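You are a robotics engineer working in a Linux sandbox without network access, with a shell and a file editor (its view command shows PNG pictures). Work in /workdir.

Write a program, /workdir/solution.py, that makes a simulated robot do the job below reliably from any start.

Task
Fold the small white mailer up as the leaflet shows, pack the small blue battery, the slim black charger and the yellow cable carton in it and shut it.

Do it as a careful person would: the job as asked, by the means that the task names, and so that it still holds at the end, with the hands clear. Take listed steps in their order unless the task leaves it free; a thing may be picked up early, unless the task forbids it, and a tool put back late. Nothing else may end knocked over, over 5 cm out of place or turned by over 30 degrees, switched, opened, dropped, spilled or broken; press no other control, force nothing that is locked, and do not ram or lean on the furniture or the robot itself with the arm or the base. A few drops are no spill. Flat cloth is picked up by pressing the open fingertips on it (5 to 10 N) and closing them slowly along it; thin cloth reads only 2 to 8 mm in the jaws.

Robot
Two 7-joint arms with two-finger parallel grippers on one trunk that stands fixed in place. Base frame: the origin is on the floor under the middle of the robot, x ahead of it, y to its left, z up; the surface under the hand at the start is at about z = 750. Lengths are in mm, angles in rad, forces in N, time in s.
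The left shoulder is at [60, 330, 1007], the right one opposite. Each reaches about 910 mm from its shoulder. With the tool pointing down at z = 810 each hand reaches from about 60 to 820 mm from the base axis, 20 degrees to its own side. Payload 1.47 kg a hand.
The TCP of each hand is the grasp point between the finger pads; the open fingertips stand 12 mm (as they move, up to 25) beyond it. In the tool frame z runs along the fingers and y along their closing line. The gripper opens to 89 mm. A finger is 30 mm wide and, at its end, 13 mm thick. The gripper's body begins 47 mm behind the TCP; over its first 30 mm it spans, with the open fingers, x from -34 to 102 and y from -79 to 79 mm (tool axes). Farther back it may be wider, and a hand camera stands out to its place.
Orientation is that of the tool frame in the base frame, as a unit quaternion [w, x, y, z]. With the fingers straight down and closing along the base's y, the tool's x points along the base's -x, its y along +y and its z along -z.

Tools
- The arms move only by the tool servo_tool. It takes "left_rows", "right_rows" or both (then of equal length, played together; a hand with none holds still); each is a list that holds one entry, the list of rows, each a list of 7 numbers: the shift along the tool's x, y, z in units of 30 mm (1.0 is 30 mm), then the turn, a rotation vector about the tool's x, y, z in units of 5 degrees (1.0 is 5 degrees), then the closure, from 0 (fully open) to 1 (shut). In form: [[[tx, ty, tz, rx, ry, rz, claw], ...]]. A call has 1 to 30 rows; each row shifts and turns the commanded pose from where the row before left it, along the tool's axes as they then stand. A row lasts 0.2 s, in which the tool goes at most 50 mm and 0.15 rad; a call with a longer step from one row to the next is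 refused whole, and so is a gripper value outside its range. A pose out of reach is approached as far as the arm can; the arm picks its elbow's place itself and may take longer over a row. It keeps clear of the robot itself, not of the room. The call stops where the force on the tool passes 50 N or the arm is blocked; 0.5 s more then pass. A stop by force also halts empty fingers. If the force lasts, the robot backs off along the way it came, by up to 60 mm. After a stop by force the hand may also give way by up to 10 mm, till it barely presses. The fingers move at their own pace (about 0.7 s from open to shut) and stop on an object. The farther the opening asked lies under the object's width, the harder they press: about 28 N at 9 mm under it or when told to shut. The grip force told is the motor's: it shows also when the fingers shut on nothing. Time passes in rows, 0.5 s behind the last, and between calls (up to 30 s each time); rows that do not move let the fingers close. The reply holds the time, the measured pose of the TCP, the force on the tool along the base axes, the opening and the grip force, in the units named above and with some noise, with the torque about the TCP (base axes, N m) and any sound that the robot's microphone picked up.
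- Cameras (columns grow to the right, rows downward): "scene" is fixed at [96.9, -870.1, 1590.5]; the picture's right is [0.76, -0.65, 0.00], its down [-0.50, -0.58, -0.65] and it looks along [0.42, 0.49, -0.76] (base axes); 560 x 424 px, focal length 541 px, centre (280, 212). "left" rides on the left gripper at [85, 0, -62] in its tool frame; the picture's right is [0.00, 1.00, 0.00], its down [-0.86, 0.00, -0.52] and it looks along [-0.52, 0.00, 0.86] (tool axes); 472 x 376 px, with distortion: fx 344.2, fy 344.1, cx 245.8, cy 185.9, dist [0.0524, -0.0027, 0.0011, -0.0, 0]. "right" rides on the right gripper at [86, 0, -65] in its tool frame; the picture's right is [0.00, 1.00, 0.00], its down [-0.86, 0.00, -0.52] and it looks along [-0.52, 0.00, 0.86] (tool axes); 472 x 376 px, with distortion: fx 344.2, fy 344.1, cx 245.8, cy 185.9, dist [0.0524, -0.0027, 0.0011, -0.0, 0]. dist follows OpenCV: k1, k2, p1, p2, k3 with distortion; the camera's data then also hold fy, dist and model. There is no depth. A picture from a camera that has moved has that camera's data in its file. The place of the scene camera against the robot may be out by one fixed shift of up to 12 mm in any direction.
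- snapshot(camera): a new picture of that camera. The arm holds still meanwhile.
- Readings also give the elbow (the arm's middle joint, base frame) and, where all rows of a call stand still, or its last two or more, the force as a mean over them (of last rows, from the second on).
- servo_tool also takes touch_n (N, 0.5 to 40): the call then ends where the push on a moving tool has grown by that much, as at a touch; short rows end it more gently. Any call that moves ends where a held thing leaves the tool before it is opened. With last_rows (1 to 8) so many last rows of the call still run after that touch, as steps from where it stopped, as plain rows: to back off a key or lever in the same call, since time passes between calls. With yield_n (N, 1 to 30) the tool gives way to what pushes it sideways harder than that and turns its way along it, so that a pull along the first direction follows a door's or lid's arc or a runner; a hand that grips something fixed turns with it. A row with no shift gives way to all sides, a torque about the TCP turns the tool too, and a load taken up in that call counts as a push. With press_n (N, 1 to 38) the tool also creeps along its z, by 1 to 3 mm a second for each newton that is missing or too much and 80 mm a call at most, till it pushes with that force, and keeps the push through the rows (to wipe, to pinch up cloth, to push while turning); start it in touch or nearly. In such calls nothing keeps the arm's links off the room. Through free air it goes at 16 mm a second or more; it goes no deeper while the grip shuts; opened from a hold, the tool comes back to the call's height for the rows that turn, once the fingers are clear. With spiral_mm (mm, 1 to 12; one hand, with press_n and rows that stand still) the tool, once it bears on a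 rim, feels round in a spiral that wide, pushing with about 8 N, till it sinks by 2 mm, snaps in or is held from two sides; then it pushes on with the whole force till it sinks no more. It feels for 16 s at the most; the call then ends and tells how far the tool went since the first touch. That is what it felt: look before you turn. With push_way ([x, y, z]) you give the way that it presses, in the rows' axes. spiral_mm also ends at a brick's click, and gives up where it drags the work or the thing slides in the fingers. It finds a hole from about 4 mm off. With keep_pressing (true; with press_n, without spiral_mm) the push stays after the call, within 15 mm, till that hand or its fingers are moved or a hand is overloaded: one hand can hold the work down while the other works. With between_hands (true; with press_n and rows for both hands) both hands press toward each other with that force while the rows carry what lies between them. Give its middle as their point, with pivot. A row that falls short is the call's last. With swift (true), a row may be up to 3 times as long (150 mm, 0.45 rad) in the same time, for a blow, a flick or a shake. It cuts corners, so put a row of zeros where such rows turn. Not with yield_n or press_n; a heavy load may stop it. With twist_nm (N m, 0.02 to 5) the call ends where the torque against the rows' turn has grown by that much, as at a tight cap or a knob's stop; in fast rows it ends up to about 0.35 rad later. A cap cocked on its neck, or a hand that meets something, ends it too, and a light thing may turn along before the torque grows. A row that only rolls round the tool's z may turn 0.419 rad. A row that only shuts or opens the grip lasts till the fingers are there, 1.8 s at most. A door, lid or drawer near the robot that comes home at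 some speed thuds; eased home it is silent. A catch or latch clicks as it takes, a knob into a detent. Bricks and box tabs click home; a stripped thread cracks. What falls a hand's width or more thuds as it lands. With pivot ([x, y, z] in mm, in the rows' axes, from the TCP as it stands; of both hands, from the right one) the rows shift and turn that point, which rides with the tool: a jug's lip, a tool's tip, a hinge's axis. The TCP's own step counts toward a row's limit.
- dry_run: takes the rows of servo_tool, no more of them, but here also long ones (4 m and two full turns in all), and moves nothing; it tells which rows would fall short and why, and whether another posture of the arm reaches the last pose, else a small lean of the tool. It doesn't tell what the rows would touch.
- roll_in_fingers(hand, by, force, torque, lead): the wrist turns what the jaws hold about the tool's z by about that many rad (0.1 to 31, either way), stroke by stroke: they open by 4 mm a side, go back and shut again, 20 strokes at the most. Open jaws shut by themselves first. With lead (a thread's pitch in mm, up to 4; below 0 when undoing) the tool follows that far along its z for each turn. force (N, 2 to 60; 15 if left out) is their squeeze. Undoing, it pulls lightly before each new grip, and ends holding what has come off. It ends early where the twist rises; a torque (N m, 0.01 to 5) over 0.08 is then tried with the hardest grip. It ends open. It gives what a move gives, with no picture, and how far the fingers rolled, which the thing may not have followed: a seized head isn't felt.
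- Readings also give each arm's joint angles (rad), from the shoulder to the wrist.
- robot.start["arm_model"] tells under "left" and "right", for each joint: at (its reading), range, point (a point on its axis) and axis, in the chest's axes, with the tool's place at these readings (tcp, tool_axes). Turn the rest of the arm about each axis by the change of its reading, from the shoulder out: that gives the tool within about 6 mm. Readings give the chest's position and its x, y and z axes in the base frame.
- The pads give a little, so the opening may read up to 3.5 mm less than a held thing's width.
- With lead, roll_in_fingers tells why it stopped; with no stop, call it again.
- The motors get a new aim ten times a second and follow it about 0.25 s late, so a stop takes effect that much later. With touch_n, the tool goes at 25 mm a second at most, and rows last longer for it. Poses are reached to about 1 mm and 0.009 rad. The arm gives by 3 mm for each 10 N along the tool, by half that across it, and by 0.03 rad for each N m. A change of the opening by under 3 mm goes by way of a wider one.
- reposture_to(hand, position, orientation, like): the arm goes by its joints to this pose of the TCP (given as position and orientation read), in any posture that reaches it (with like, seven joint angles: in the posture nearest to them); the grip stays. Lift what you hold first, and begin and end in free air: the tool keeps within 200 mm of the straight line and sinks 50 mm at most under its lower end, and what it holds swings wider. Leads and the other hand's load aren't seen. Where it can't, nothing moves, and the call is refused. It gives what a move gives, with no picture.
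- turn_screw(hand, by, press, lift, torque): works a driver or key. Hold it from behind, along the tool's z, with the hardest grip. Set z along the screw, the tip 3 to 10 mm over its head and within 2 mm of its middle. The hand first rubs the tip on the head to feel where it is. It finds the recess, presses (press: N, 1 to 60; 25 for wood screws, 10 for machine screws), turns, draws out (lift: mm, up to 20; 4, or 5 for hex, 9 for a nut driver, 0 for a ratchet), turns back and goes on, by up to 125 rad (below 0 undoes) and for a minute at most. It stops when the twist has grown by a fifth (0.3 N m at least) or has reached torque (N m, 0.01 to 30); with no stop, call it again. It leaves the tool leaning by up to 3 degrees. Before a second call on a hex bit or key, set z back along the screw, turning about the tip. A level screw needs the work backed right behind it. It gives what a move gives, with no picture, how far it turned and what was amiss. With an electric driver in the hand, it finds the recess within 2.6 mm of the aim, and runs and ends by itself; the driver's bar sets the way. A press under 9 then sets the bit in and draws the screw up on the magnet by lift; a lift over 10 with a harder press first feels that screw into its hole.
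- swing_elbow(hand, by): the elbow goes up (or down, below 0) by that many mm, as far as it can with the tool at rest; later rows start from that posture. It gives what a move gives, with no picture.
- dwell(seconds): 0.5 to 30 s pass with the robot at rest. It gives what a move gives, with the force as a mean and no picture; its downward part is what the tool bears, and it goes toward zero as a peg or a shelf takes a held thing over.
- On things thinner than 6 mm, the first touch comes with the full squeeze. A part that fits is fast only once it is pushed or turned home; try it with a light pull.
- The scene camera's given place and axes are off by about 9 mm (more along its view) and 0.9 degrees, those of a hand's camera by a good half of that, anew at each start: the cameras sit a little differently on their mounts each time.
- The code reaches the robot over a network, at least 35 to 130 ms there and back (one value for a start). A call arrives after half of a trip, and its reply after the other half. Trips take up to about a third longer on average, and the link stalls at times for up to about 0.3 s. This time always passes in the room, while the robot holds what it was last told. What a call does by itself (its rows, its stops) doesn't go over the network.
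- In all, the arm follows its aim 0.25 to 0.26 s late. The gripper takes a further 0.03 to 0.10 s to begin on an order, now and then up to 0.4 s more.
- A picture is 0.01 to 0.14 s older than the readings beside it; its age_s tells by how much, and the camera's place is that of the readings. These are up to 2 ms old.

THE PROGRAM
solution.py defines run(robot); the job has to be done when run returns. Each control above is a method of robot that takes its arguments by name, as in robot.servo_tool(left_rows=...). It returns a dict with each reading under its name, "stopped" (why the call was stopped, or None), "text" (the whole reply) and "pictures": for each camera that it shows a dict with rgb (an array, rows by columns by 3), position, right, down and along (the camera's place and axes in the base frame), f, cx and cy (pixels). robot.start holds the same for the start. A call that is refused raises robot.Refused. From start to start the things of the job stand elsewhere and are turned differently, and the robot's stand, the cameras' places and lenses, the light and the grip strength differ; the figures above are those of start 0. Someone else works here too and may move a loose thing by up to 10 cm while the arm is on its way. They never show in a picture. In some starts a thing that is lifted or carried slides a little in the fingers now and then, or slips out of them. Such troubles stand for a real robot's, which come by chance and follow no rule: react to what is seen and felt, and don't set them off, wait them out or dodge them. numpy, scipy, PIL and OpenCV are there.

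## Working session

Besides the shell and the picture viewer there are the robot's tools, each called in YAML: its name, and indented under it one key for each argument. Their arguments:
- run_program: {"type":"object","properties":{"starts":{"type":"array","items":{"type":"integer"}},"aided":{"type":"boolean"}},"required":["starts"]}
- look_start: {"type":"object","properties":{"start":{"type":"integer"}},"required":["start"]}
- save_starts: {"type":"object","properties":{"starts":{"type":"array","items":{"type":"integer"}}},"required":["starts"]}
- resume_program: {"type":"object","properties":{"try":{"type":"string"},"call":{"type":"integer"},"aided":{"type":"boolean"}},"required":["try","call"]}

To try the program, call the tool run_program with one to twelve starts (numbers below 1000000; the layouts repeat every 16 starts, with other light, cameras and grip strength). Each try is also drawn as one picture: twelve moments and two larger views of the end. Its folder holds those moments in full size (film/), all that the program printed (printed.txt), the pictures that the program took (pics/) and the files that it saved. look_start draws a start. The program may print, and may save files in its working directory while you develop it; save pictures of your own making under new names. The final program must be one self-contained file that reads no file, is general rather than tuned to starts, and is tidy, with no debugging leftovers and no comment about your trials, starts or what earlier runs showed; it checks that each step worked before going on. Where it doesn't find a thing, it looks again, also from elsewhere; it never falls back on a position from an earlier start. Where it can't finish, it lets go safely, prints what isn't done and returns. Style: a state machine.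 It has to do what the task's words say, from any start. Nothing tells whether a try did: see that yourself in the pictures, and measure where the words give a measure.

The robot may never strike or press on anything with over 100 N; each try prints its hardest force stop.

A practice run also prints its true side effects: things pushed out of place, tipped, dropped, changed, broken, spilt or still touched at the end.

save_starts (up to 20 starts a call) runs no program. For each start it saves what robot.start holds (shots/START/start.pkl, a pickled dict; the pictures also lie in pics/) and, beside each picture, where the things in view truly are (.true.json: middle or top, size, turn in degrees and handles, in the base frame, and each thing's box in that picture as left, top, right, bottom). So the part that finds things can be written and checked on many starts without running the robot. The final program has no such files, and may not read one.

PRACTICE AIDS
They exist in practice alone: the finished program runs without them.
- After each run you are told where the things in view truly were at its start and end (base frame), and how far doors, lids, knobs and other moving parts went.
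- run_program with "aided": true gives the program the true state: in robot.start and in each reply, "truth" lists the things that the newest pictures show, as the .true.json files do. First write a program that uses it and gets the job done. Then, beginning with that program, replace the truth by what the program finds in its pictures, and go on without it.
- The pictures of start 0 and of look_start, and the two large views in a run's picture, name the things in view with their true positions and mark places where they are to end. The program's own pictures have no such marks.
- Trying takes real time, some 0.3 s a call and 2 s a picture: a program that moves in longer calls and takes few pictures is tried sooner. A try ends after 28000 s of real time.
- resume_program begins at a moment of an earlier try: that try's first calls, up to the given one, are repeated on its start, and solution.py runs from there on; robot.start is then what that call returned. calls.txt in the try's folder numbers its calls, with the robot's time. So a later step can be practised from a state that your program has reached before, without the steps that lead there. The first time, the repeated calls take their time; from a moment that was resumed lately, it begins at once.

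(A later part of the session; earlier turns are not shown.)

run_program:
  starts: [32,33,38,39,40,41,43,44,46,47]
  aided: true

```text
start 32: the program ran to its end; ended at 682 s after 274 calls; force stops 4, the hardest at 66 N; side effects: none; picture: runs/068_start32/film.png
truly, at the start (base frame, mm): small white mailer middle [433.0, -14.0, 751.0], turned -122.0 degrees; small blue battery middle [664.0, 162.0, 759.0], turned 31.0 degrees; small white mailer inside top [436.0, -17.0, 753.0], turned -122.0 degrees; slim black charger middle [604.0, -228.0, 758.0], turned -109.0 degrees; yellow cable carton middle [686.0, -320.0, 758.0], turned 59.0 degrees; small white mailer left front ear middle [420.0, 120.0, 751.0], turned to -0.0 degrees (shut 90.0, open 0.0); small white mailer left outer wall middle [496.0, 87.0, 751.0], turned to -0.0 degrees (shut 90.0, open 0.0); small white mailer left wall top middle [515.0, 117.0, 751.0], turned to -0.0 degrees (shut 90.0, open 0.0); small white mailer right lid wing middle [519.0, -186.0, 751.0], turned to 0.0 degrees (shut 90.0, open 0.0); small white mailer left inner wall middle [532.0, 146.0, 751.0], turned to -0.0 degrees (shut 90.0, open 0.0); small white mailer right back ear middle [445.0, -149.0, 751.0], turned to 0.0 degrees (shut 90.0, open 0.0); small white mailer front wall middle [362.0, 29.0, 751.0], turned to 0.0 degrees (shut 90.0, open 0.0); small white mailer left back ear middle [559.0, 34.0, 751.0], turned to 0.0 degrees (shut 90.0, open 0.0); small white mailer right wall top middle [351.0, -146.0, 751.0], turned to -0.0 degrees (shut 90.0, open 0.0); small white mailer right inner wall middle [333.0, -175.0, 751.0], turned to -0.0 degrees (shut 90.0, open 0.0); small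 white mailer right outer wall middle [369.0, -116.0, 751.0], turned to -0.0 degrees (shut 90.0, open 0.0)
truly, at the end (base frame, mm): small white mailer middle [352.0, -16.0, 751.0], turned -88.0 degrees; small blue battery middle [664.0, 162.0, 759.0], turned 31.0 degrees; small white mailer inside top [356.0, -16.0, 753.0], turned -88.0 degrees; slim black charger middle [604.0, -228.0, 758.0], turned -109.0 degrees; yellow cable carton middle [686.0, -320.0, 758.0], turned 59.0 degrees; small white mailer tuck flap middle [409.0, -14.0, 942.0], turned to 0.9 degrees (shut 90.0, open 0.0); small white mailer right lid wing middle [412.0, -114.0, 864.0], turned to 0.0 degrees (shut 90.0, open 0.0); small white mailer lid middle [407.0, -14.0, 864.0], turned to 0.4 degrees (shut 90.0, open 0.0); small white mailer right inner wall middle [357.0, -129.0, 820.0], turned to 38.5 degrees (shut 90.0, open 0.0); small white mailer left lid wing middle [403.0, 86.0, 864.0], turned to 0.9 degrees (shut 90.0, open 0.0); small white mailer left wall top middle [348.0, 69.0, 814.0], turned to 92.2 degrees (shut 90.0, open 0.0); small white mailer right wall top middle [358.0, -152.0, 796.0], turned to 57.0 degrees (shut 90.0, open 0.0); small white mailer right front ear middle [324.0, -99.0, 783.0], turned to 97.4 degrees (shut 90.0, open 0.0); small white mailer right back ear middle [386.0, -99.0, 782.0], turned to 91.8 degrees (shut 90.0, open 0.0); small white mailer left front ear middle [317.0, 68.0, 783.0], turned to 89.4 degrees (shut 90.0, open 0.0); small white mailer front wall middle [298.0, -18.0, 783.0], turned to 85.7 degrees (shut 90.0, open 0.0)
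truly, parts that move: small white mailer left front ear turns from 90 (shut) to 0 (open) degrees: -0 at the start, -33 to 172 on the way, 89.4 at the end; small white mailer left outer wall turns from 90 (shut) to 0 (open) degrees: -0 at the start, -0 to 90.5 on the way, 89.5 at the end; small white mailer left wall top turns from 90 (shut) to 0 (open) degrees: -0 at the start, -0 to 97.5 on the way, 92.2 at the end; small white mailer right lid wing turns from 90 (shut) to 0 (open) degrees: 0 at the start, 0 to 0.1 on the way, 0 at the end; small white mailer left inner wall turns from 90 (shut) to 0 (open) degrees: -0 at the start, -0 to 108.2 on the way, 87.2 at the end; small white mailer right back ear turns from 90 (shut) to 0 (open) degrees: 0 at the start, -45.4 to 172 on the way, 91.8 at the end; small white mailer front wall turns from 90 (shut) to 0 (open) degrees: 0 at the start, 0 to 148.9 on the way, 85.7 at the end; small white mailer left back ear turns from 90 (shut) to 0 (open) degrees: 0 at the start, -45.4 to 172 on the way, 89.4 at the end
Trouble in "fold the right side": the side wall was not in the fingers
Trouble in "fold the right side": the arm stopped (stopped in row 6 (right hand): the force on the tool passed its limit at 50 N (the readings are from after the stop); the commanded pose is now the measured one)
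Trouble in "fold the right side": the arm stopped (stopped in row 6 (right hand): the force on the tool passed its limit at 50 N (the readings are from after the stop); the commanded pose is now the measured one)
Trouble in "fold the right side": the arm stopped (stopped in row 6 (right hand): the force on the tool passed its limit at 66 N (the readings are from after the stop); the commanded pose is now the measured one)
Trouble in "fold the right side": the arm stopped (stopped in row 6 (right hand): the force on the tool passed its limit at 50 N (the readings are from after the stop); the commanded pose is now the measured one)
Not done: fold the right side, pack the charger, pack the cable carton, pack the battery, fold the left wing, fold the right wing, fold the flap, shut the lid

start 33: the program ran to its end; ended at 754 s after 363 calls; force stops 0; side effects: none; picture: runs/068_start33/film.png
truly, at the start (base frame, mm): small white mailer middle [592.0, -20.0, 751.0], turned 159.0 degrees; small blue battery middle [719.0, 205.0, 759.0], turned -171.0 degrees; small white mailer inside top [591.0, -24.0, 753.0], turned 159.0 degrees; slim black charger middle [636.0, -304.0, 758.0], turned 56.0 degrees; yellow cable carton middle [799.0, -206.0, 758.0], turned -159.0 degrees; small white mailer right lid wing middle [440.0, -138.0, 751.0], turned to 0.0 degrees (shut 90.0, open 0.0); small white mailer tuck flap middle [507.0, -247.0, 751.0], turned to -0.0 degrees (shut 90.0, open 0.0); small white mailer lid middle [534.0, -174.0, 751.0], turned to -0.0 degrees (shut 90.0, open 0.0); small white mailer right back ear middle [463.0, -58.0, 751.0], turned to 0.0 degrees (shut 90.0, open 0.0); small white mailer back wall middle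 [563.0, -98.0, 751.0], turned to -0.0 degrees (shut 90.0, open 0.0); small white mailer right front ear middle [521.0, 94.0, 751.0], turned to -0.0 degrees (shut 90.0, open 0.0); small white mailer right inner wall middle [416.0, 47.0, 751.0], turned to -0.0 degrees (shut 90.0, open 0.0); small white mailer right wall top middle [448.0, 35.0, 751.0], turned to -0.0 degrees (shut 90.0, open 0.0); small white mailer left lid wing middle [628.0, -209.0, 751.0], turned to 0.0 degrees (shut 90.0, open 0.0); small white mailer right outer wall middle [480.0, 22.0, 751.0], turned to -0.0 degrees (shut 90.0, open 0.0); small white mailer left back ear middle [664.0, -135.0, 751.0], turned to 0.0 degrees (shut 90.0, open 0.0)
truly, at the end (base frame, mm): small white mailer left wall top middle [443.0, 101.0, 814.0], turned to 90.7 degrees (shut 90.0, open 0.0); small white mailer left outer wall middle [443.0, 104.0, 783.0], turned to 89.6 degrees (shut 90.0, open 0.0); small white mailer left lid wing middle [446.0, 92.0, 789.0], turned to 90.7 degrees (shut 90.0, open 0.0); small white mailer left inner wall middle [444.0, 97.0, 784.0], turned to 88.6 degrees (shut 90.0, open 0.0); small white mailer left front ear middle [412.0, 99.0, 783.0], turned to 89.4 degrees (shut 90.0, open 0.0); small white mailer right wall top middle [450.0, -70.0, 814.0], turned to 94.5 degrees (shut 90.0, open 0.0); small white mailer lid middle [448.0, 16.0, 812.0], turned to 92.3 degrees (shut 90.0, open 0.0); small white mailer right outer wall middle [450.0, -73.0, 783.0], turned to 89.6 degrees (shut 90.0, open 0.0); small white mailer right lid wing middle [452.0, -61.0, 789.0], turned to 90.7 degrees (shut 90.0, open 0.0); small white mailer right front ear middle [418.0, -71.0, 783.0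], turned to 89.4 degrees (shut 90.0, open 0.0); small white mailer right inner wall middle [450.0, -66.0, 783.0], turned to 84.9 degrees (shut 90.0, open 0.0); small white mailer back wall middle [498.0, 18.0, 783.0], turned to 90.3 degrees (shut 90.0, open 0.0); small white mailer tuck flap middle [398.0, 14.0, 782.0], turned to 87.0 degrees (shut 90.0, open 0.0); small white mailer front wall middle [393.0, 13.0, 783.0], turned to 84.9 degrees (shut 90.0, open 0.0)
truly, parts that move: small white mailer right lid wing turns from 90 (shut) to 0 (open) degrees: 0 at the start, 0 to 172 on the way, 90.7 at the end; small white mailer tuck flap turns from 90 (shut) to 0 (open) degrees: -0 at the start, -0.6 to 111 on the way, 87 at the end; small white mailer lid turns from 90 (shut) to 0 (open) degrees: -0 at the start, -7.4 to 92.4 on the way, 92.3 at the end; small white mailer right back ear turns from 90 (shut) to 0 (open) degrees: 0 at the start, -50.7 to 172 on the way, 89.5 at the end; small white mailer back wall turns from 90 (shut) to 0 (open) degrees: -0 at the start, -0 to 155.5 on the way, 90.3 at the end; small white mailer right front ear turns from 90 (shut) to 0 (open) degrees: -0 at the start, -27.4 to 172 on the way, 89.4 at the end; small white mailer right inner wall turns from 90 (shut) to 0 (open) degrees: -0 at the start, -0.1 to 106.1 on the way, 84.9 at the end; small white mailer right wall top turns from 90 (shut) to 0 (open) degrees: -0 at the start, -1.1 to 97.1 on the way, 94.5 at the end
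Trouble in "pack the battery": the small blue battery is not in the fingers
The mailer is folded, packed and shut.

start 38: the program ran to its end; ended at 702 s after 333 calls; force stops 0; side effects: none; picture: runs/068_start38/film.png
truly, at the start (base frame, mm): small white mailer middle [571.0, 96.0, 751.0], turned -50.0 degrees; small blue battery middle [681.0, 348.0, 759.0], turned 177.0 degrees; small white mailer inside top [574.0, 98.0, 753.0], turned -50.0 degrees; slim black charger middle [795.0, -64.0, 758.0], turned -29.0 degrees; yellow cable carton middle [789.0, -208.0, 758.0], turned -32.0 degrees; small white mailer left outer wall middle [493.0, 187.0, 751.0], turned to -0.0 degrees (shut 90.0, open 0.0); small white mailer left wall top middle [471.0, 214.0, 751.0], turned to -0.0 degrees (shut 90.0, open 0.0); small white mailer left inner wall middle [449.0, 240.0, 751.0], turned to -0.0 degrees (shut 90.0, open 0.0); small white mailer left back ear middle [564.0, 230.0, 751.0], turned to 0.0 degrees (shut 90.0, open 0.0); small white mailer left front ear middle [439.0, 125.0, 751.0], turned to -0.0 degrees (shut 90.0, open 0.0); small white mailer back wall middle [635.0, 149.0, 751.0], turned to -0.0 degrees (shut 90.0, open 0.0); small white mailer left lid wing middle [632.0, 278.0, 751.0], turned to 0.0 degrees (shut 90.0, open 0.0); small white mailer front wall middle [508.0, 42.0, 751.0], turned to 0.0 degrees (shut 90.0, open 0.0); small white mailer lid middle [697.0, 202.0, 751.0], turned to -0.0 degrees (shut 90.0, open 0.0); small white mailer right front ear middle [578.0, -39.0, 751.0], turned to -0.0 degrees (shut 90.0, open 0.0); small white mailer right back ear middle [703.0, 66.0, 751.0], turned to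 0.0 degrees (shut 90.0, open 0.0)
truly, at the end (base frame, mm): small white mailer left wall top middle [449.0, 160.0, 815.0], turned to 90.0 degrees (shut 90.0, open 0.0); small white mailer left outer wall middle [449.0, 163.0, 783.0], turned to 89.6 degrees (shut 90.0, open 0.0); small white mailer left lid wing middle [451.0, 151.0, 789.0], turned to 91.0 degrees (shut 90.0, open 0.0); small white mailer left inner wall middle [449.0, 156.0, 784.0], turned to 89.3 degrees (shut 90.0, open 0.0); small white mailer left front ear middle [417.0, 160.0, 784.0], turned to 89.4 degrees (shut 90.0, open 0.0); small white mailer right wall top middle [444.0, -11.0, 814.0], turned to 92.4 degrees (shut 90.0, open 0.0); small white mailer lid middle [448.0, 74.0, 812.0], turned to 92.3 degrees (shut 90.0, open 0.0); small white mailer right outer wall middle [444.0, -14.0, 783.0], turned to 89.6 degrees (shut 90.0, open 0.0); small white mailer right lid wing middle [447.0, -2.0, 789.0], turned to 90.7 degrees (shut 90.0, open 0.0); small white mailer right front ear middle [412.0, -10.0, 784.0], turned to 89.4 degrees (shut 90.0, open 0.0); small white mailer right inner wall middle [444.0, -7.0, 784.0], turned to 86.9 degrees (shut 90.0, open 0.0); small white mailer back wall middle [498.0, 73.0, 783.0], turned to 90.3 degrees (shut 90.0, open 0.0); small white mailer tuck flap middle [398.0, 76.0, 782.0], turned to 87.1 degrees (shut 90.0, open 0.0); small white mailer front wall middle [392.0, 76.0, 783.0], turned to 84.4 degrees (shut 90.0, open 0.0)
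truly, parts that move: small white mailer left outer wall turns from 90 (shut) to 0 (open) degrees: -0 at the start, -0 to 90.4 on the way, 89.6 at the end; small white mailer left wall top turns from 90 (shut) to 0 (open) degrees: -0 at the start, -0 to 96.5 on the way, 90 at the end; small white mailer left inner wall turns from 90 (shut) to 0 (open) degrees: -0 at the start, -0 to 105.4 on the way, 89.3 at the end; small white mailer left back ear turns from 90 (shut) to 0 (open) degrees: 0 at the start, -49.7 to 172 on the way, 89.4 at the end; small white mailer left front ear turns from 90 (shut) to 0 (open) degrees: -0 at the start, -31.1 to 172 on the way, 89.4 at the end; small white mailer back wall turns from 90 (shut) to 0 (open) degrees: -0 at the start, -0 to 155.2 on the way, 90.3 at the end; small white mailer left lid wing turns from 90 (shut) to 0 (open) degrees: 0 at the start, 0 to 172 on the way, 91 at the end; small white mailer front wall turns from 90 (shut) to 0 (open) degrees: 0 at the start, 0 to 148.4 on the way, 84.4 at the end
The mailer is folded, packed and shut.

start 39: the program ran to its end; ended at 632 s after 285 calls; force stops 0; side effects: none; picture: runs/068_start39/film.png
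truly, at the start (base frame, mm): small white mailer middle [342.0, 128.0, 751.0], turned -119.0 degrees; small blue battery middle [525.0, 343.0, 759.0], turned 60.0 degrees; small white mailer inside top [346.0, 127.0, 753.0], turned -119.0 degrees; slim black charger middle [621.0, -92.0, 758.0], turned 51.0 degrees; yellow cable carton middle [520.0, -169.0, 758.0], turned -167.0 degrees; small white mailer right lid wing middle [437.0, -39.0, 751.0], turned to 0.0 degrees (shut 90.0, open 0.0); small white mailer right back ear middle [361.0, -5.0, 751.0], turned to 0.0 degrees (shut 90.0, open 0.0); small white mailer tuck flap middle [554.0, 11.0, 751.0], turned to -0.0 degrees (shut 90.0, open 0.0); small white mailer lid middle [486.0, 49.0, 751.0], turned to -0.0 degrees (shut 90.0, open 0.0); small white mailer right inner wall middle [250.0, -37.0, 751.0], turned to -0.0 degrees (shut 90.0, open 0.0); small white mailer right wall top middle [267.0, -7.0, 751.0], turned to -0.0 degrees (shut 90.0, open 0.0); small white mailer back wall middle [415.0, 88.0, 751.0], turned to -0.0 degrees (shut 90.0, open 0.0); small white mailer right outer wall middle [284.0, 24.0, 751.0], turned to -0.0 degrees (shut 90.0, open 0.0); small white mailer left wall top middle [417.0, 264.0, 751.0], turned to -0.0 degrees (shut 90.0, open 0.0); small white mailer left front ear middle [323.0, 262.0, 751.0], turned to -0.0 degrees (shut 90.0, open 0.0); small white mailer left outer wall middle [400.0, 233.0, 751.0], turned to -0.0 degrees (shut 90.0, open 0.0)
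truly, at the end (base frame, mm): small white mailer middle [341.0, 87.0, 751.0], turned -89.0 degrees; small blue battery middle [525.0, 343.0, 759.0], turned 60.0 degrees; small white mailer inside top [345.0, 87.0, 753.0], turned -89.0 degrees; slim black charger middle [621.0, -92.0, 758.0], turned 51.0 degrees; yellow cable carton middle [520.0, -169.0, 758.0], turned -167.0 degrees; small white mailer tuck flap middle [419.0, 89.0, 940.0], turned to 0.9 degrees (shut 90.0, open 0.0); small white mailer left lid wing middle [406.0, 189.0, 863.0], turned to 0.4 degrees (shut 90.0, open 0.0); small white mailer lid middle [408.0, 89.0, 863.0], turned to 0.5 degrees (shut 90.0, open 0.0); small white mailer right lid wing middle [411.0, -11.0, 863.0], turned to 0.0 degrees (shut 90.0, open 0.0); small white mailer left front ear middle [300.0, 171.0, 787.0], turned to 91.3 degrees (shut 90.0, open 0.0); small white mailer right front ear middle [304.0, 4.0, 787.0], turned to 96.0 degrees (shut 90.0, open 0.0); small white mailer left back ear middle [372.0, 172.0, 785.0], turned to 91.4 degrees (shut 90.0, open 0.0); small white mailer front wall middle [280.0, 86.0, 781.0], turned to 73.0 degrees (shut 90.0, open 0.0); small white mailer right back ear middle [376.0, 4.0, 785.0], turned to 91.3 degrees (shut 90.0, open 0.0); small white mailer back wall middle [397.0, 89.0, 783.0], turned to 81.6 degrees (shut 90.0, open 0.0); small white mailer left outer wall middle [338.0, 207.0, 752.0], turned to 0.0 degrees (shut 90.0, open 0.0)
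truly, parts that move: small white mailer right lid wing turns from 90 (shut) to 0 (open) degrees: 0 at the start, 0 to 0.1 on the way, 0 at the end; small white mailer right back ear turns from 90 (shut) to 0 (open) degrees: 0 at the start, -53.8 to 172 on the way, 91.3 at the end; small white mailer tuck flap turns from 90 (shut) to 0 (open) degrees: -0 at the start, -0 to 3 on the way, 0.9 at the end; small white mailer lid turns from 90 (shut) to 0 (open) degrees: -0 at the start, -2 to 9 on the way, 0.5 at the end; small white mailer right inner wall turns from 90 (shut) to 0 (open) degrees: -0 at the start, -0.1 to 1.2 on the way, 0.5 at the end; small white mailer right wall top turns from 90 (shut) to 0 (open) degrees: -0 at the start, -1.1 to 1.2 on the way, 0.8 at the end; small white mailer back wall turns from 90 (shut) to 0 (open) degrees: -0 at the start, -0 to 156.7 on the way, 81.6 at the end; small white mailer right outer wall turns from 90 (shut) to 0 (open) degrees: -0 at the start, -0 to 2.2 on the way, 0 at the end
Trouble in "fold the left side": the side wall was not in the fingers
Trouble in "fold the left side": the side wall was not in the fingers
Trouble in "fold the left side": the side wall was not in the fingers
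Trouble in "fold the left side": the side wall was not in the fingers
Trouble in "fold the left side": the side wall was not in the fingers
Not done: fold the left side, fold the right side, pack the charger, pack the cable carton, pack the battery, fold the left wing, fold the right wing, fold the flap, shut the lid

start 40: the program ran to its end; ended at 691 s after 337 calls; force stops 0; side effects: none; picture: runs/068_start40/film.png
truly, at the start (base frame, mm): small white mailer middle [484.0, 35.0, 751.0], turned -89.0 degrees; small blue battery middle [651.0, 280.0, 759.0], turned -34.0 degrees; small white mailer inside top [488.0, 35.0, 753.0], turned -89.0 degrees; slim black charger middle [575.0, -246.0, 758.0], turned 107.0 degrees; yellow cable carton middle [587.0, -321.0, 758.0], turned -111.0 degrees; small white mailer left front ear middle [401.0, 141.0, 751.0], turned to -0.0 degrees (shut 90.0, open 0.0); small white mailer left wall top middle [482.0, 190.0, 751.0], turned to -0.0 degrees (shut 90.0, open 0.0); small white mailer left outer wall middle [482.0, 155.0, 751.0], turned to -0.0 degrees (shut 90.0, open 0.0); small white mailer left inner wall middle [481.0, 224.0, 751.0], turned to 0.0 degrees (shut 90.0, open 0.0); small white mailer right inner wall middle [486.0, -154.0, 751.0], turned to 0.0 degrees (shut 90.0, open 0.0); small white mailer right wall top middle [485.0, -120.0, 751.0], turned to -0.0 degrees (shut 90.0, open 0.0); small white mailer left back ear middle [564.0, 143.0, 751.0], turned to 0.0 degrees (shut 90.0, open 0.0); small white mailer right outer wall middle [485.0, -85.0, 751.0], turned to -0.0 degrees (shut 90.0, open 0.0); small white mailer front wall middle [401.0, 34.0, 751.0],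 turned to 0.0 degrees (shut 90.0, open 0.0); small white mailer right front ear middle [403.0, -74.0, 751.0], turned to -0.0 degrees (shut 90.0, open 0.0); red switch of the socket block middle [480.0, 405.0, 778.0], turned to -12.0 degrees (shut -12.0, open 12.0)
truly, at the end (base frame, mm): small white mailer left wall top middle [402.0, 99.0, 814.0], turned to 93.1 degrees (shut 90.0, open 0.0); small white mailer left outer wall middle [402.0, 103.0, 783.0], turned to 89.6 degrees (shut 90.0, open 0.0); small white mailer left lid wing middle [404.0, 91.0, 789.0], turned to 90.6 degrees (shut 90.0, open 0.0); small white mailer left inner wall middle [401.0, 96.0, 783.0], turned to 86.2 degrees (shut 90.0, open 0.0); small white mailer left front ear middle [370.0, 100.0, 784.0], turned to 89.4 degrees (shut 90.0, open 0.0); small white mailer right wall top middle [399.0, -71.0, 814.0], turned to 93.8 degrees (shut 90.0, open 0.0); small white mailer lid middle [402.0, 14.0, 812.0], turned to 92.6 degrees (shut 90.0, open 0.0); small white mailer right outer wall middle [399.0, -74.0, 783.0], turned to 89.6 degrees (shut 90.0, open 0.0); small white mailer right lid wing middle [402.0, -63.0, 789.0], turned to 90.6 degrees (shut 90.0, open 0.0); small white mailer right inner wall middle [399.0, -67.0, 783.0], turned to 85.5 degrees (shut 90.0, open 0.0); small white mailer right front ear middle [367.0, -70.0, 784.0], turned to 89.4 degrees (shut 90.0, open 0.0); small white mailer back wall middle [452.0, 13.0, 783.0], turned to 90.0 degrees (shut 90.0, open 0.0); small white mailer tuck flap middle [352.0, 15.0, 782.0], turned to 86.7 degrees (shut 90.0, open 0.0); small white mailer front wall middle [346.0, 15.0, 783.0], turned to 84.7 degrees (shut 90.0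, open 0.0)
truly, parts that move: small white mailer left front ear turns from 90 (shut) to 0 (open) degrees: -0 at the start, -34.7 to 172 on the way, 89.4 at the end; small white mailer left wall top turns from 90 (shut) to 0 (open) degrees: -0 at the start, -0 to 95.9 on the way, 93.1 at the end; small white mailer left outer wall turns from 90 (shut) to 0 (open) degrees: -0 at the start, -0 to 90.5 on the way, 89.6 at the end; small white mailer left inner wall turns from 90 (shut) to 0 (open) degrees: 0 at the start, 0 to 108.6 on the way, 86.2 at the end; small white mailer right inner wall turns from 90 (shut) to 0 (open) degrees: 0 at the start, -0.1 to 109 on the way, 85.5 at the end; small white mailer right wall top turns from 90 (shut) to 0 (open) degrees: -0 at the start, -1 to 97.4 on the way, 93.8 at the end; small white mailer left back ear turns from 90 (shut) to 0 (open) degrees: 0 at the start, -54 to 172 on the way, 89.4 at the end; small white mailer right outer wall turns from 90 (shut) to 0 (open) degrees: -0 at the start, -0 to 90.6 on the way, 89.6 at the end
The mailer is folded, packed and shut.

start 41: the program ran to its end; ended at 701 s after 337 calls; force stops 0; side effects: none; picture: runs/068_start41/film.png
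truly, at the start (base frame, mm): small white mailer middle [613.0, 115.0, 751.0], turned 3.0 degrees; small blue battery middle [635.0, 436.0, 759.0], turned 129.0 degrees; small white mailer inside top [613.0, 119.0, 753.0], turned 3.0 degrees; slim black charger middle [742.0, -61.0, 758.0], turned -30.0 degrees; yellow cable carton middle [733.0, -169.0, 758.0], turned 28.0 degrees; small white mailer left front ear middle [511.0, 28.0, 751.0], turned to -0.0 degrees (shut 90.0, open 0.0); small white mailer left lid wing middle [504.0, 273.0, 751.0], turned to 0.0 degrees (shut 90.0, open 0.0); small white mailer left back ear middle [501.0, 190.0, 751.0], turned to 0.0 degrees (shut 90.0, open 0.0); small white mailer left inner wall middle [425.0, 104.0, 751.0], turned to -0.0 degrees (shut 90.0, open 0.0); small white mailer left wall top middle [459.0, 106.0, 751.0], turned to -0.0 degrees (shut 90.0, open 0.0); small white mailer front wall middle [618.0, 33.0, 751.0], turned to 0.0 degrees (shut 90.0, open 0.0); small white mailer left outer wall middle [494.0, 108.0, 751.0], turned to -0.0 degrees (shut 90.0, open 0.0); small white mailer lid middle [603.0, 280.0, 751.0], turned to -0.0 degrees (shut 90.0, open 0.0); small white mailer back wall middle [608.0, 198.0, 751.0], turned to -0.0 degrees (shut 90.0, open 0.0); small white mailer tuck flap middle [599.0, 357.0, 751.0], turned to -0.0 degrees (shut 90.0, open 0.0); small white mailer right front ear middle [726.0, 40.0, 751.0], turned to -0.0 degrees (shut 90.0, open 0.0)
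truly, at the end (base frame, mm): small white mailer left wall top middle [438.0, 170.0, 815.0], turned to 88.9 degrees (shut 90.0, open 0.0); small white mailer left outer wall middle [438.0, 173.0, 783.0], turned to 89.5 degrees (shut 90.0, open 0.0); small white mailer left lid wing middle [442.0, 162.0, 789.0], turned to 90.2 degrees (shut 90.0, open 0.0); small white mailer left inner wall middle [438.0, 166.0, 784.0], turned to 90.5 degrees (shut 90.0, open 0.0); small white mailer left front ear middle [407.0, 170.0, 783.0], turned to 89.4 degrees (shut 90.0, open 0.0); small white mailer right wall top middle [436.0, -1.0, 814.0], turned to 94.5 degrees (shut 90.0, open 0.0); small white mailer lid middle [440.0, 85.0, 812.0], turned to 93.8 degrees (shut 90.0, open 0.0); small white mailer right outer wall middle [436.0, -4.0, 783.0], turned to 89.6 degrees (shut 90.0, open 0.0); small white mailer right lid wing middle [440.0, 8.0, 789.0], turned to 90.4 degrees (shut 90.0, open 0.0); small white mailer right inner wall middle [436.0, 3.0, 783.0], turned to 84.9 degrees (shut 90.0, open 0.0); small white mailer right front ear middle [404.0, 0.0, 783.0], turned to 89.4 degrees (shut 90.0, open 0.0); small white mailer back wall middle [489.0, 84.0, 783.0], turned to 88.8 degrees (shut 90.0, open 0.0); small white mailer tuck flap middle [390.0, 85.0, 782.0], turned to 85.4 degrees (shut 90.0, open 0.0); small white mailer front wall middle [383.0, 85.0, 783.0], turned to 84.9 degrees (shut 90.0, open 0.0); mailer leaflet middle [689.0, -444.0, 883.0], turned -88.0 degrees
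truly, parts that move: small white mailer left front ear turns from 90 (shut) to 0 (open) degrees: -0 at the start, -31 to 172 on the way, 89.4 at the end; small white mailer left lid wing turns from 90 (shut) to 0 (open) degrees: 0 at the start, 0 to 172 on the way, 90.2 at the end; small white mailer left back ear turns from 90 (shut) to 0 (open) degrees: 0 at the start, -40 to 172 on the way, 89.4 at the end; small white mailer left inner wall turns from 90 (shut) to 0 (open) degrees: -0 at the start, -0 to 108.7 on the way, 90.5 at the end; small white mailer left wall top turns from 90 (shut) to 0 (open) degrees: -0 at the start, -0 to 95.1 on the way, 88.9 at the end; small white mailer front wall turns from 90 (shut) to 0 (open) degrees: 0 at the start, 0 to 148.2 on the way, 84.9 at the end; small white mailer left outer wall turns from 90 (shut) to 0 (open) degrees: -0 at the start, -0 to 90.9 on the way, 89.5 at the end; small white mailer lid turns from 90 (shut) to 0 (open) degrees: -0 at the start, -6.5 to 94 on the way, 93.8 at the end
The mailer is folded, packed and shut.

start 43: the program ran to its end; ended at 783 s after 364 calls; force stops 0; side effects: none; picture: runs/068_start43/film.png
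truly, at the start (base frame, mm): small white mailer middle [580.0, -80.0, 751.0], turned -83.0 degrees; small blue battery middle [708.0, 208.0, 759.0], turned 17.0 degrees; small white mailer inside top [584.0, -79.0, 753.0], turned -83.0 degrees; slim black charger middle [728.0, -272.0, 758.0], turned -133.0 degrees; yellow cable carton middle [795.0, -387.0, 758.0], turned -79.0 degrees; small white mailer left inner wall middle [555.0, 108.0, 751.0], turned to -0.0 degrees (shut 90.0, open 0.0); small white mailer left wall top middle [560.0, 74.0, 751.0], turned to -0.0 degrees (shut 90.0, open 0.0); small white mailer left front ear middle [485.0, 17.0, 751.0], turned to -0.0 degrees (shut 90.0, open 0.0); small white mailer left outer wall middle [564.0, 39.0, 751.0], turned to -0.0 degrees (shut 90.0, open 0.0); small white mailer left back ear middle [647.0, 37.0, 751.0], turned to 0.0 degrees (shut 90.0, open 0.0); small white mailer front wall middle [498.0, -90.0, 751.0], turned to 0.0 degrees (shut 90.0, open 0.0); small white mailer right front ear middle [512.0, -197.0, 751.0], turned to -0.0 degrees (shut 90.0, open 0.0); small white mailer right inner wall middle [604.0, -267.0, 751.0], turned to -0.0 degrees (shut 90.0, open 0.0); small white mailer right wall top middle [599.0, -233.0, 751.0], turned to -0.0 degrees (shut 90.0, open 0.0); small white mailer back wall middle [662.0, -69.0, 751.0], turned to -0.0 degrees (shut 90.0, open 0.0); small white mailer right outer wall middle [595.0, -199.0, 751.0], turned to -0.0 degrees (shut 90.0, open 0.0)
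truly, at the end (base frame, mm): small white mailer middle [437.0, 18.0, 751.0], turned -88.0 degrees; small blue battery middle [612.0, 160.0, 759.0], turned -96.0 degrees; small white mailer inside top [441.0, 18.0, 753.0], turned -88.0 degrees; slim black charger middle [443.0, 48.0, 771.0], turned 114.0 degrees; yellow cable carton middle [436.0, -31.0, 761.0], turned 92.0 degrees; small white mailer left lid wing middle [494.0, 120.0, 864.0], turned to 1.2 degrees (shut 90.0, open 0.0); small white mailer tuck flap middle [503.0, 20.0, 942.0], turned to 1.0 degrees (shut 90.0, open 0.0); small white mailer right lid wing middle [501.0, -80.0, 864.0], turned to 0.2 degrees (shut 90.0, open 0.0); small white mailer lid middle [498.0, 20.0, 864.0], turned to 0.8 degrees (shut 90.0, open 0.0); small white mailer right wall top middle [440.0, -68.0, 815.0], turned to 90.5 degrees (shut 90.0, open 0.0); small white mailer right outer wall middle [440.0, -71.0, 783.0], turned to 89.5 degrees (shut 90.0, open 0.0); small white mailer left wall top middle [434.0, 103.0, 814.0], turned to 90.5 degrees (shut 90.0, open 0.0); small white mailer right back ear middle [472.0, -66.0, 783.0], turned to 89.4 degrees (shut 90.0, open 0.0); small white mailer right inner wall middle [440.0, -64.0, 784.0], turned to 88.9 degrees (shut 90.0, open 0.0); small white mailer right front ear middle [409.0, -69.0, 783.0], turned to 89.4 degrees (shut 90.0, open 0.0); small white mailer back wall middle [491.0, 20.0, 783.0], turned to 84.9 degrees (shut 90.0, open 0.0)
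truly, parts that move: small white mailer left inner wall turns from 90 (shut) to 0 (open) degrees: -0 at the start, -0 to 109.4 on the way, 88.8 at the end; small white mailer left wall top turns from 90 (shut) to 0 (open) degrees: -0 at the start, -0 to 94.2 on the way, 90.5 at the end; small white mailer left front ear turns from 90 (shut) to 0 (open) degrees: -0 at the start, -33.4 to 172 on the way, 89.4 at the end; small white mailer left outer wall turns from 90 (shut) to 0 (open) degrees: -0 at the start, -0 to 90.9 on the way, 89.5 at the end; small white mailer left back ear turns from 90 (shut) to 0 (open) degrees: 0 at the start, -38 to 172 on the way, 89.4 at the end; small white mailer front wall turns from 90 (shut) to 0 (open) degrees: 0 at the start, 0 to 148.9 on the way, 85.7 at the end; small white mailer right front ear turns from 90 (shut) to 0 (open) degrees: -0 at the start, -33.4 to 172 on the way, 89.4 at the end; small white mailer right inner wall turns from 90 (shut) to 0 (open) degrees: -0 at the start, -0.1 to 109.2 on the way, 88.9 at the end
Trouble in "pack the battery": something is in the way of the small blue battery
Trouble in "pack the battery": the arm stopped (stopped (left hand): the held thing left the tool; the commanded pose is now the measured one)
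Trouble in "pack the battery": something is in the way of the small blue battery
Trouble in "pack the battery": something is in the way of the small blue battery
Trouble in "pack the battery": something is in the way of the small blue battery
Not done: pack the battery, fold the left wing, fold the right wing, fold the flap, shut the lid

start 44: the program ran to its end; ended at 690 s after 346 calls; force stops 0; side effects: none; picture: runs/068_start44/film.png
truly, at the start (base frame, mm): small white mailer middle [432.0, 64.0, 751.0], turned -77.0 degrees; small blue battery middle [669.0, 242.0, 759.0], turned 46.0 degrees; small white mailer inside top [436.0, 65.0, 753.0], turned -77.0 degrees; slim black charger middle [610.0, -81.0, 758.0], turned 92.0 degrees; yellow cable carton middle [590.0, -194.0, 758.0], turned -111.0 degrees; small white mailer right inner wall middle [474.0, -120.0, 751.0], turned to -0.0 degrees (shut 90.0, open 0.0); small white mailer right wall top middle [466.0, -87.0, 751.0], turned to -0.0 degrees (shut 90.0, open 0.0); small white mailer left inner wall middle [390.0, 248.0, 751.0], turned to -0.0 degrees (shut 90.0, open 0.0); small white mailer left wall top middle [398.0, 215.0, 751.0], turned to -0.0 degrees (shut 90.0, open 0.0); small white mailer right outer wall middle [458.0, -53.0, 751.0], turned to -0.0 degrees (shut 90.0, open 0.0); small white mailer left outer wall middle [405.0, 181.0, 751.0], turned to -0.0 degrees (shut 90.0, open 0.0); small white mailer right front ear middle [376.0, -59.0, 751.0], turned to -0.0 degrees (shut 90.0, open 0.0); small white mailer left back ear middle [488.0, 187.0, 751.0], turned to 0.0 degrees (shut 90.0, open 0.0); small white mailer left front ear middle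 [329.0, 151.0, 751.0], turned to -0.0 degrees (shut 90.0, open 0.0); small white mailer right back ear middle [535.0, -23.0, 751.0], turned to 0.0 degrees (shut 90.0, open 0.0); small white mailer left lid wing middle [570.0, 198.0, 751.0], turned to 0.0 degrees (shut 90.0, open 0.0)
truly, at the end (base frame, mm): small white mailer left wall top middle [406.0, 125.0, 814.0], turned to 91.5 degrees (shut 90.0, open 0.0); small white mailer left outer wall middle [406.0, 128.0, 783.0], turned to 89.5 degrees (shut 90.0, open 0.0); small white mailer left lid wing middle [410.0, 116.0, 789.0], turned to 90.8 degrees (shut 90.0, open 0.0); small white mailer left inner wall middle [406.0, 121.0, 784.0], turned to 87.8 degrees (shut 90.0, open 0.0); small white mailer left front ear middle [375.0, 126.0, 783.0], turned to 89.4 degrees (shut 90.0, open 0.0); small white mailer right wall top middle [402.0, -46.0, 814.0], turned to 94.8 degrees (shut 90.0, open 0.0); small white mailer lid middle [407.0, 40.0, 812.0], turned to 93.6 degrees (shut 90.0, open 0.0); small white mailer right outer wall middle [402.0, -49.0, 783.0], turned to 89.6 degrees (shut 90.0, open 0.0); small white mailer right lid wing middle [406.0, -37.0, 789.0], turned to 90.8 degrees (shut 90.0, open 0.0); small white mailer right front ear middle [371.0, -45.0, 783.0], turned to 89.4 degrees (shut 90.0, open 0.0); small white mailer right inner wall middle [402.0, -42.0, 783.0], turned to 84.5 degrees (shut 90.0, open 0.0); small white mailer back wall middle [456.0, 38.0, 783.0], turned to 89.0 degrees (shut 90.0, open 0.0); small white mailer tuck flap middle [356.0, 41.0, 782.0], turned to 85.6 degrees (shut 90.0, open 0.0); small white mailer front wall middle [350.0, 41.0, 783.0], turned to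 85.1 degrees (shut 90.0, open 0.0); mailer leaflet middle [653.0, -492.0, 883.0], turned -98.0 degrees
truly, parts that move: small white mailer right inner wall turns from 90 (shut) to 0 (open) degrees: -0 at the start, -0.1 to 100 on the way, 84.5 at the end; small white mailer right wall top turns from 90 (shut) to 0 (open) degrees: -0 at the start, -1 to 96.2 on the way, 94.8 at the end; small white mailer left inner wall turns from 90 (shut) to 0 (open) degrees: -0 at the start, -0 to 105 on the way, 87.8 at the end; small white mailer left wall top turns from 90 (shut) to 0 (open) degrees: -0 at the start, -0 to 95.4 on the way, 91.5 at the end; small white mailer right outer wall turns from 90 (shut) to 0 (open) degrees: -0 at the start, -0 to 90.8 on the way, 89.6 at the end; small white mailer left outer wall turns from 90 (shut) to 0 (open) degrees: -0 at the start, -0 to 90.6 on the way, 89.5 at the end; small white mailer right front ear turns from 90 (shut) to 0 (open) degrees: -0 at the start, -28.9 to 172 on the way, 89.4 at the end; small white mailer left back ear turns from 90 (shut) to 0 (open) degrees: 0 at the start, -41.7 to 172 on the way, 89.4 at the end
The mailer is folded, packed and shut.

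start 46: the program ran to its end; ended at 401 s after 211 calls; force stops 0; side effects: pressed on wallx- with the arm or base; picture: runs/068_start46/film.png
truly, at the start (base frame, mm): small white mailer middle [480.0, -29.0, 751.0], turned -63.0 degrees; small blue battery middle [563.0, 220.0, 759.0], turned 41.0 degrees; small white mailer inside top [484.0, -27.0, 753.0], turned -63.0 degrees; slim black charger middle [561.0, -391.0, 758.0], turned 63.0 degrees; yellow cable carton middle [655.0, -299.0, 758.0], turned 7.0 degrees; small white mailer left inner wall middle [396.0, 140.0, 751.0], turned to -0.0 degrees (shut 90.0, open 0.0); small white mailer left wall top middle [411.0, 109.0, 751.0], turned to -0.0 degrees (shut 90.0, open 0.0); small white mailer left outer wall middle [426.0, 78.0, 751.0], turned to -0.0 degrees (shut 90.0, open 0.0); small white mailer left back ear middle [505.0, 104.0, 751.0], turned to 0.0 degrees (shut 90.0, open 0.0); small white mailer left front ear middle [359.0, 30.0, 751.0], turned to -0.0 degrees (shut 90.0, open 0.0); small white mailer left lid wing middle [582.0, 134.0, 751.0], turned to 0.0 degrees (shut 90.0, open 0.0); small white mailer right front ear middle [456.0, -162.0, 751.0], turned to -0.0 degrees (shut 90.0, open 0.0); red switch of the socket block middle [430.0, 355.0, 778.0], turned to -12.0 degrees (shut -12.0, open 12.0); small white mailer back wall middle [555.0, 8.0, 751.0], turned to -0.0 degrees (shut 90.0, open 0.0); small white mailer right outer wall middle [534.0, -136.0, 751.0], turned to -0.0 degrees (shut 90.0, open 0.0); small white mailer right wall top middle [550.0, -168.0, 751.0], turned to -0.0 degrees (shut 90.0, open 0.0)
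truly, at the end (base frame, mm): small white mailer middle [337.0, -44.0, 751.0], turned -88.0 degrees; small white mailer inside top [341.0, -44.0, 753.0], turned -88.0 degrees; slim black charger middle [561.0, -391.0, 758.0], turned 63.0 degrees; yellow cable carton middle [655.0, -299.0, 758.0], turned 7.0 degrees; small white mailer tuck flap middle [439.0, -40.0, 935.0], turned to 1.1 degrees (shut 90.0, open 0.0); small white mailer right lid wing middle [423.0, -141.0, 860.0], turned to 0.2 degrees (shut 90.0, open 0.0); small white mailer lid middle [419.0, -41.0, 860.0], turned to 0.2 degrees (shut 90.0, open 0.0); small white mailer right front ear middle [305.0, -128.0, 786.0], turned to 96.5 degrees (shut 90.0, open 0.0); small white mailer front wall middle [279.0, -47.0, 782.0], turned to 77.8 degrees (shut 90.0, open 0.0); small white mailer right back ear middle [379.0, -127.0, 787.0], turned to 91.3 degrees (shut 90.0, open 0.0); small white mailer left lid wing middle [415.0, 59.0, 860.0], turned to 0.0 degrees (shut 90.0, open 0.0); small white mailer back wall middle [397.0, -42.0, 782.0], turned to 74.5 degrees (shut 90.0, open 0.0); small white mailer left front ear middle [298.0, 37.0, 786.0], turned to 95.8 degrees (shut 90.0, open 0.0); small white mailer right outer wall middle [342.0, -164.0, 752.0], turned to 0.1 degrees (shut 90.0, open 0.0); small white mailer left inner wall middle [330.0, 144.0, 752.0], turned to -0.0 degrees (shut 90.0, open 0.0); small white mailer right wall top middle [344.0, -199.0, 752.0], turned to 1.0 degrees (shut 90.0, open 0.0)
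truly, parts that move: small white mailer left inner wall turns from 90 (shut) to 0 (open) degrees: -0 at the start, -0 to -0 on the way, -0 at the end; small white mailer left wall top turns from 90 (shut) to 0 (open) degrees: -0 at the start, -0 to -0 on the way, 0 at the end; small white mailer left outer wall turns from 90 (shut) to 0 (open) degrees: -0 at the start, -0 to 1.8 on the way, 0.1 at the end; small white mailer left back ear turns from 90 (shut) to 0 (open) degrees: 0 at the start, -48.4 to 172 on the way, 90.9 at the end; small white mailer left front ear turns from 90 (shut) to 0 (open) degrees: -0 at the start, -8 to 172 on the way, 95.8 at the end; small white mailer left lid wing turns from 90 (shut) to 0 (open) degrees: 0 at the start, 0 to 0 on the way, 0 at the end; small white mailer right front ear turns from 90 (shut) to 0 (open) degrees: -0 at the start, -8 to 172 on the way, 96.5 at the end; red switch of the socket block turns from -12 (shut) to 12 (open) degrees: -12 at the start, -12 to -12 on the way, -12 at the end
Trouble in "fold the left side": the arm stopped (stopped in row 1 (left hand): the arm was blocked (forearm on something outside); the commanded pose is now the measured one)
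Trouble in "fold the left side": the arm stopped (stopped in row 1 (left hand): the arm was blocked (forearm on something outside); the commanded pose is now the measured one)
Trouble in "fold the left side": the arm stopped (stopped in row 2 (left hand): the arm was blocked (arm near the robot's body); the commanded pose is now the measured one)
Trouble in "fold the left side": the arm stopped (stopped in row 1 (left hand): the arm was blocked (forearm on something outside); the commanded pose is now the measured one)
Trouble in "fold the left side": the arm stopped (stopped in row 1 (left hand): the arm was blocked (forearm on something outside); the commanded pose is now the measured one)
Not done: fold the left side, fold the right side, pack the charger, pack the cable carton, pack the battery, fold the left wing, fold the right wing, fold the flap, shut the lid

start 47: the program ran to its end; ended at 741 s after 354 calls; force stops 0; side effects: none; picture: runs/068_start47/film.png
truly, at the start (base frame, mm): small white mailer middle [478.0, 22.0, 751.0], turned -81.0 degrees; small blue battery middle [532.0, 260.0, 759.0], turned 156.0 degrees; small white mailer inside top [482.0, 23.0, 753.0], turned -81.0 degrees; slim black charger middle [591.0, -328.0, 758.0], turned 149.0 degrees; yellow cable carton middle [651.0, -177.0, 758.0], turned -46.0 degrees; small white mailer left wall top middle [454.0, 175.0, 752.0], turned to 0.0 degrees (shut 90.0, open 0.0); small white mailer left inner wall middle [449.0, 209.0, 752.0], turned to 0.0 degrees (shut 90.0, open 0.0); small white mailer left outer wall middle [459.0, 141.0, 752.0], turned to 0.0 degrees (shut 90.0, open 0.0); small white mailer left back ear middle [542.0, 141.0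, 751.0], turned to 0.0 degrees (shut 90.0, open 0.0); small white mailer left front ear middle [381.0, 116.0, 751.0], turned to 0.0 degrees (shut 90.0, open 0.0); small white mailer left lid wing middle [625.0, 146.0, 751.0], turned to 0.0 degrees (shut 90.0, open 0.0); small white mailer back wall middle [560.0, 35.0, 751.0], turned to -0.0 degrees (shut 90.0, open 0.0); small white mailer front wall middle [396.0, 10.0, 751.0], turned to 0.0 degrees (shut 90.0, open 0.0); small white mailer right inner wall middle [506.0, -164.0, 752.0], turned to 0.0 degrees (shut 90.0, open 0.0); small white mailer lid middle [640.0, 47.0, 751.0], turned to -0.0 degrees (shut 90.0, open 0.0); small white mailer right wall top middle [501.0, -131.0, 752.0], turned to 0.0 degrees (shut 90.0, open 0.0)
truly, at the end (base frame, mm): small white mailer middle [342.0, -4.0, 751.0], turned -90.0 degrees; small blue battery middle [534.0, 261.0, 759.0], turned 157.0 degrees; yellow cable carton middle [343.0, -53.0, 761.0], turned 91.0 degrees; small white mailer right lid wing middle [404.0, -104.0, 864.0], turned to 0.3 degrees (shut 90.0, open 0.0); small white mailer right wall top middle [342.0, -89.0, 814.0], turned to 92.0 degrees (shut 90.0, open 0.0); small white mailer right outer wall middle [342.0, -92.0, 783.0], turned to 89.5 degrees (shut 90.0, open 0.0); small white mailer right back ear middle [374.0, -89.0, 784.0], turned to 89.4 degrees (shut 90.0, open 0.0); small white mailer right inner wall middle [342.0, -85.0, 784.0], turned to 87.3 degrees (shut 90.0, open 0.0); small white mailer lid middle [404.0, -4.0, 864.0], turned to 0.8 degrees (shut 90.0, open 0.0); small white mailer left lid wing middle [401.0, 96.0, 864.0], turned to 6.3 degrees (shut 90.0, open 0.0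); small white mailer back wall middle [396.0, -4.0, 783.0], turned to 84.3 degrees (shut 90.0, open 0.0); small white mailer front wall middle [288.0, -4.0, 783.0], turned to 85.7 degrees (shut 90.0, open 0.0); small white mailer left back ear middle [374.0, 81.0, 784.0], turned to 89.4 degrees (shut 90.0, open 0.0); small white mailer left wall top middle [342.0, 82.0, 815.0], turned to 90.4 degrees (shut 90.0, open 0.0); small white mailer left outer wall middle [342.0, 85.0, 783.0], turned to 89.5 degrees (shut 90.0, open 0.0)
truly, parts that move: small white mailer left wall top turns from 90 (shut) to 0 (open) degrees: 0 at the start, -1 to 90.9 on the way, 90.4 at the end; small white mailer left inner wall turns from 90 (shut) to 0 (open) degrees: 0 at the start, -0.7 to 108.7 on the way, 88.9 at the end; small white mailer left outer wall turns from 90 (shut) to 0 (open) degrees: 0 at the start, -0.1 to 90.9 on the way, 89.5 at the end; small white mailer left back ear turns from 90 (shut) to 0 (open) degrees: 0 at the start, -38 to 172 on the way, 89.4 at the end; small white mailer left front ear turns from 90 (shut) to 0 (open) degrees: 0 at the start, -28.6 to 172 on the way, 89.4 at the end; small white mailer left lid wing turns from 90 (shut) to 0 (open) degrees: 0 at the start, 0 to 6.5 on the way, 6.3 at the end; small white mailer back wall turns from 90 (shut) to 0 (open) degrees: -0 at the start, -0 to 152 on the way, 84.3 at the end; small white mailer front wall turns from 90 (shut) to 0 (open) degrees: 0 at the start, 0 to 147.5 on the way, 85.7 at the end
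Trouble in "fold the left side": the arm stopped (stopped in row 7 (left hand): the arm was blocked (forearm on something outside); the commanded pose is now the measured one)
Trouble in "pack the battery": the small blue battery is not where it was
Trouble in "pack the battery": the small blue battery is not where it was
Trouble in "pack the battery": the small blue battery is not where it was
Trouble in "pack the battery": the small blue battery is not where it was
Trouble in "pack the battery": the small blue battery is not where it was
Not done: pack the battery, fold the left wing, fold the right wing, fold the flap, shut the lid
```

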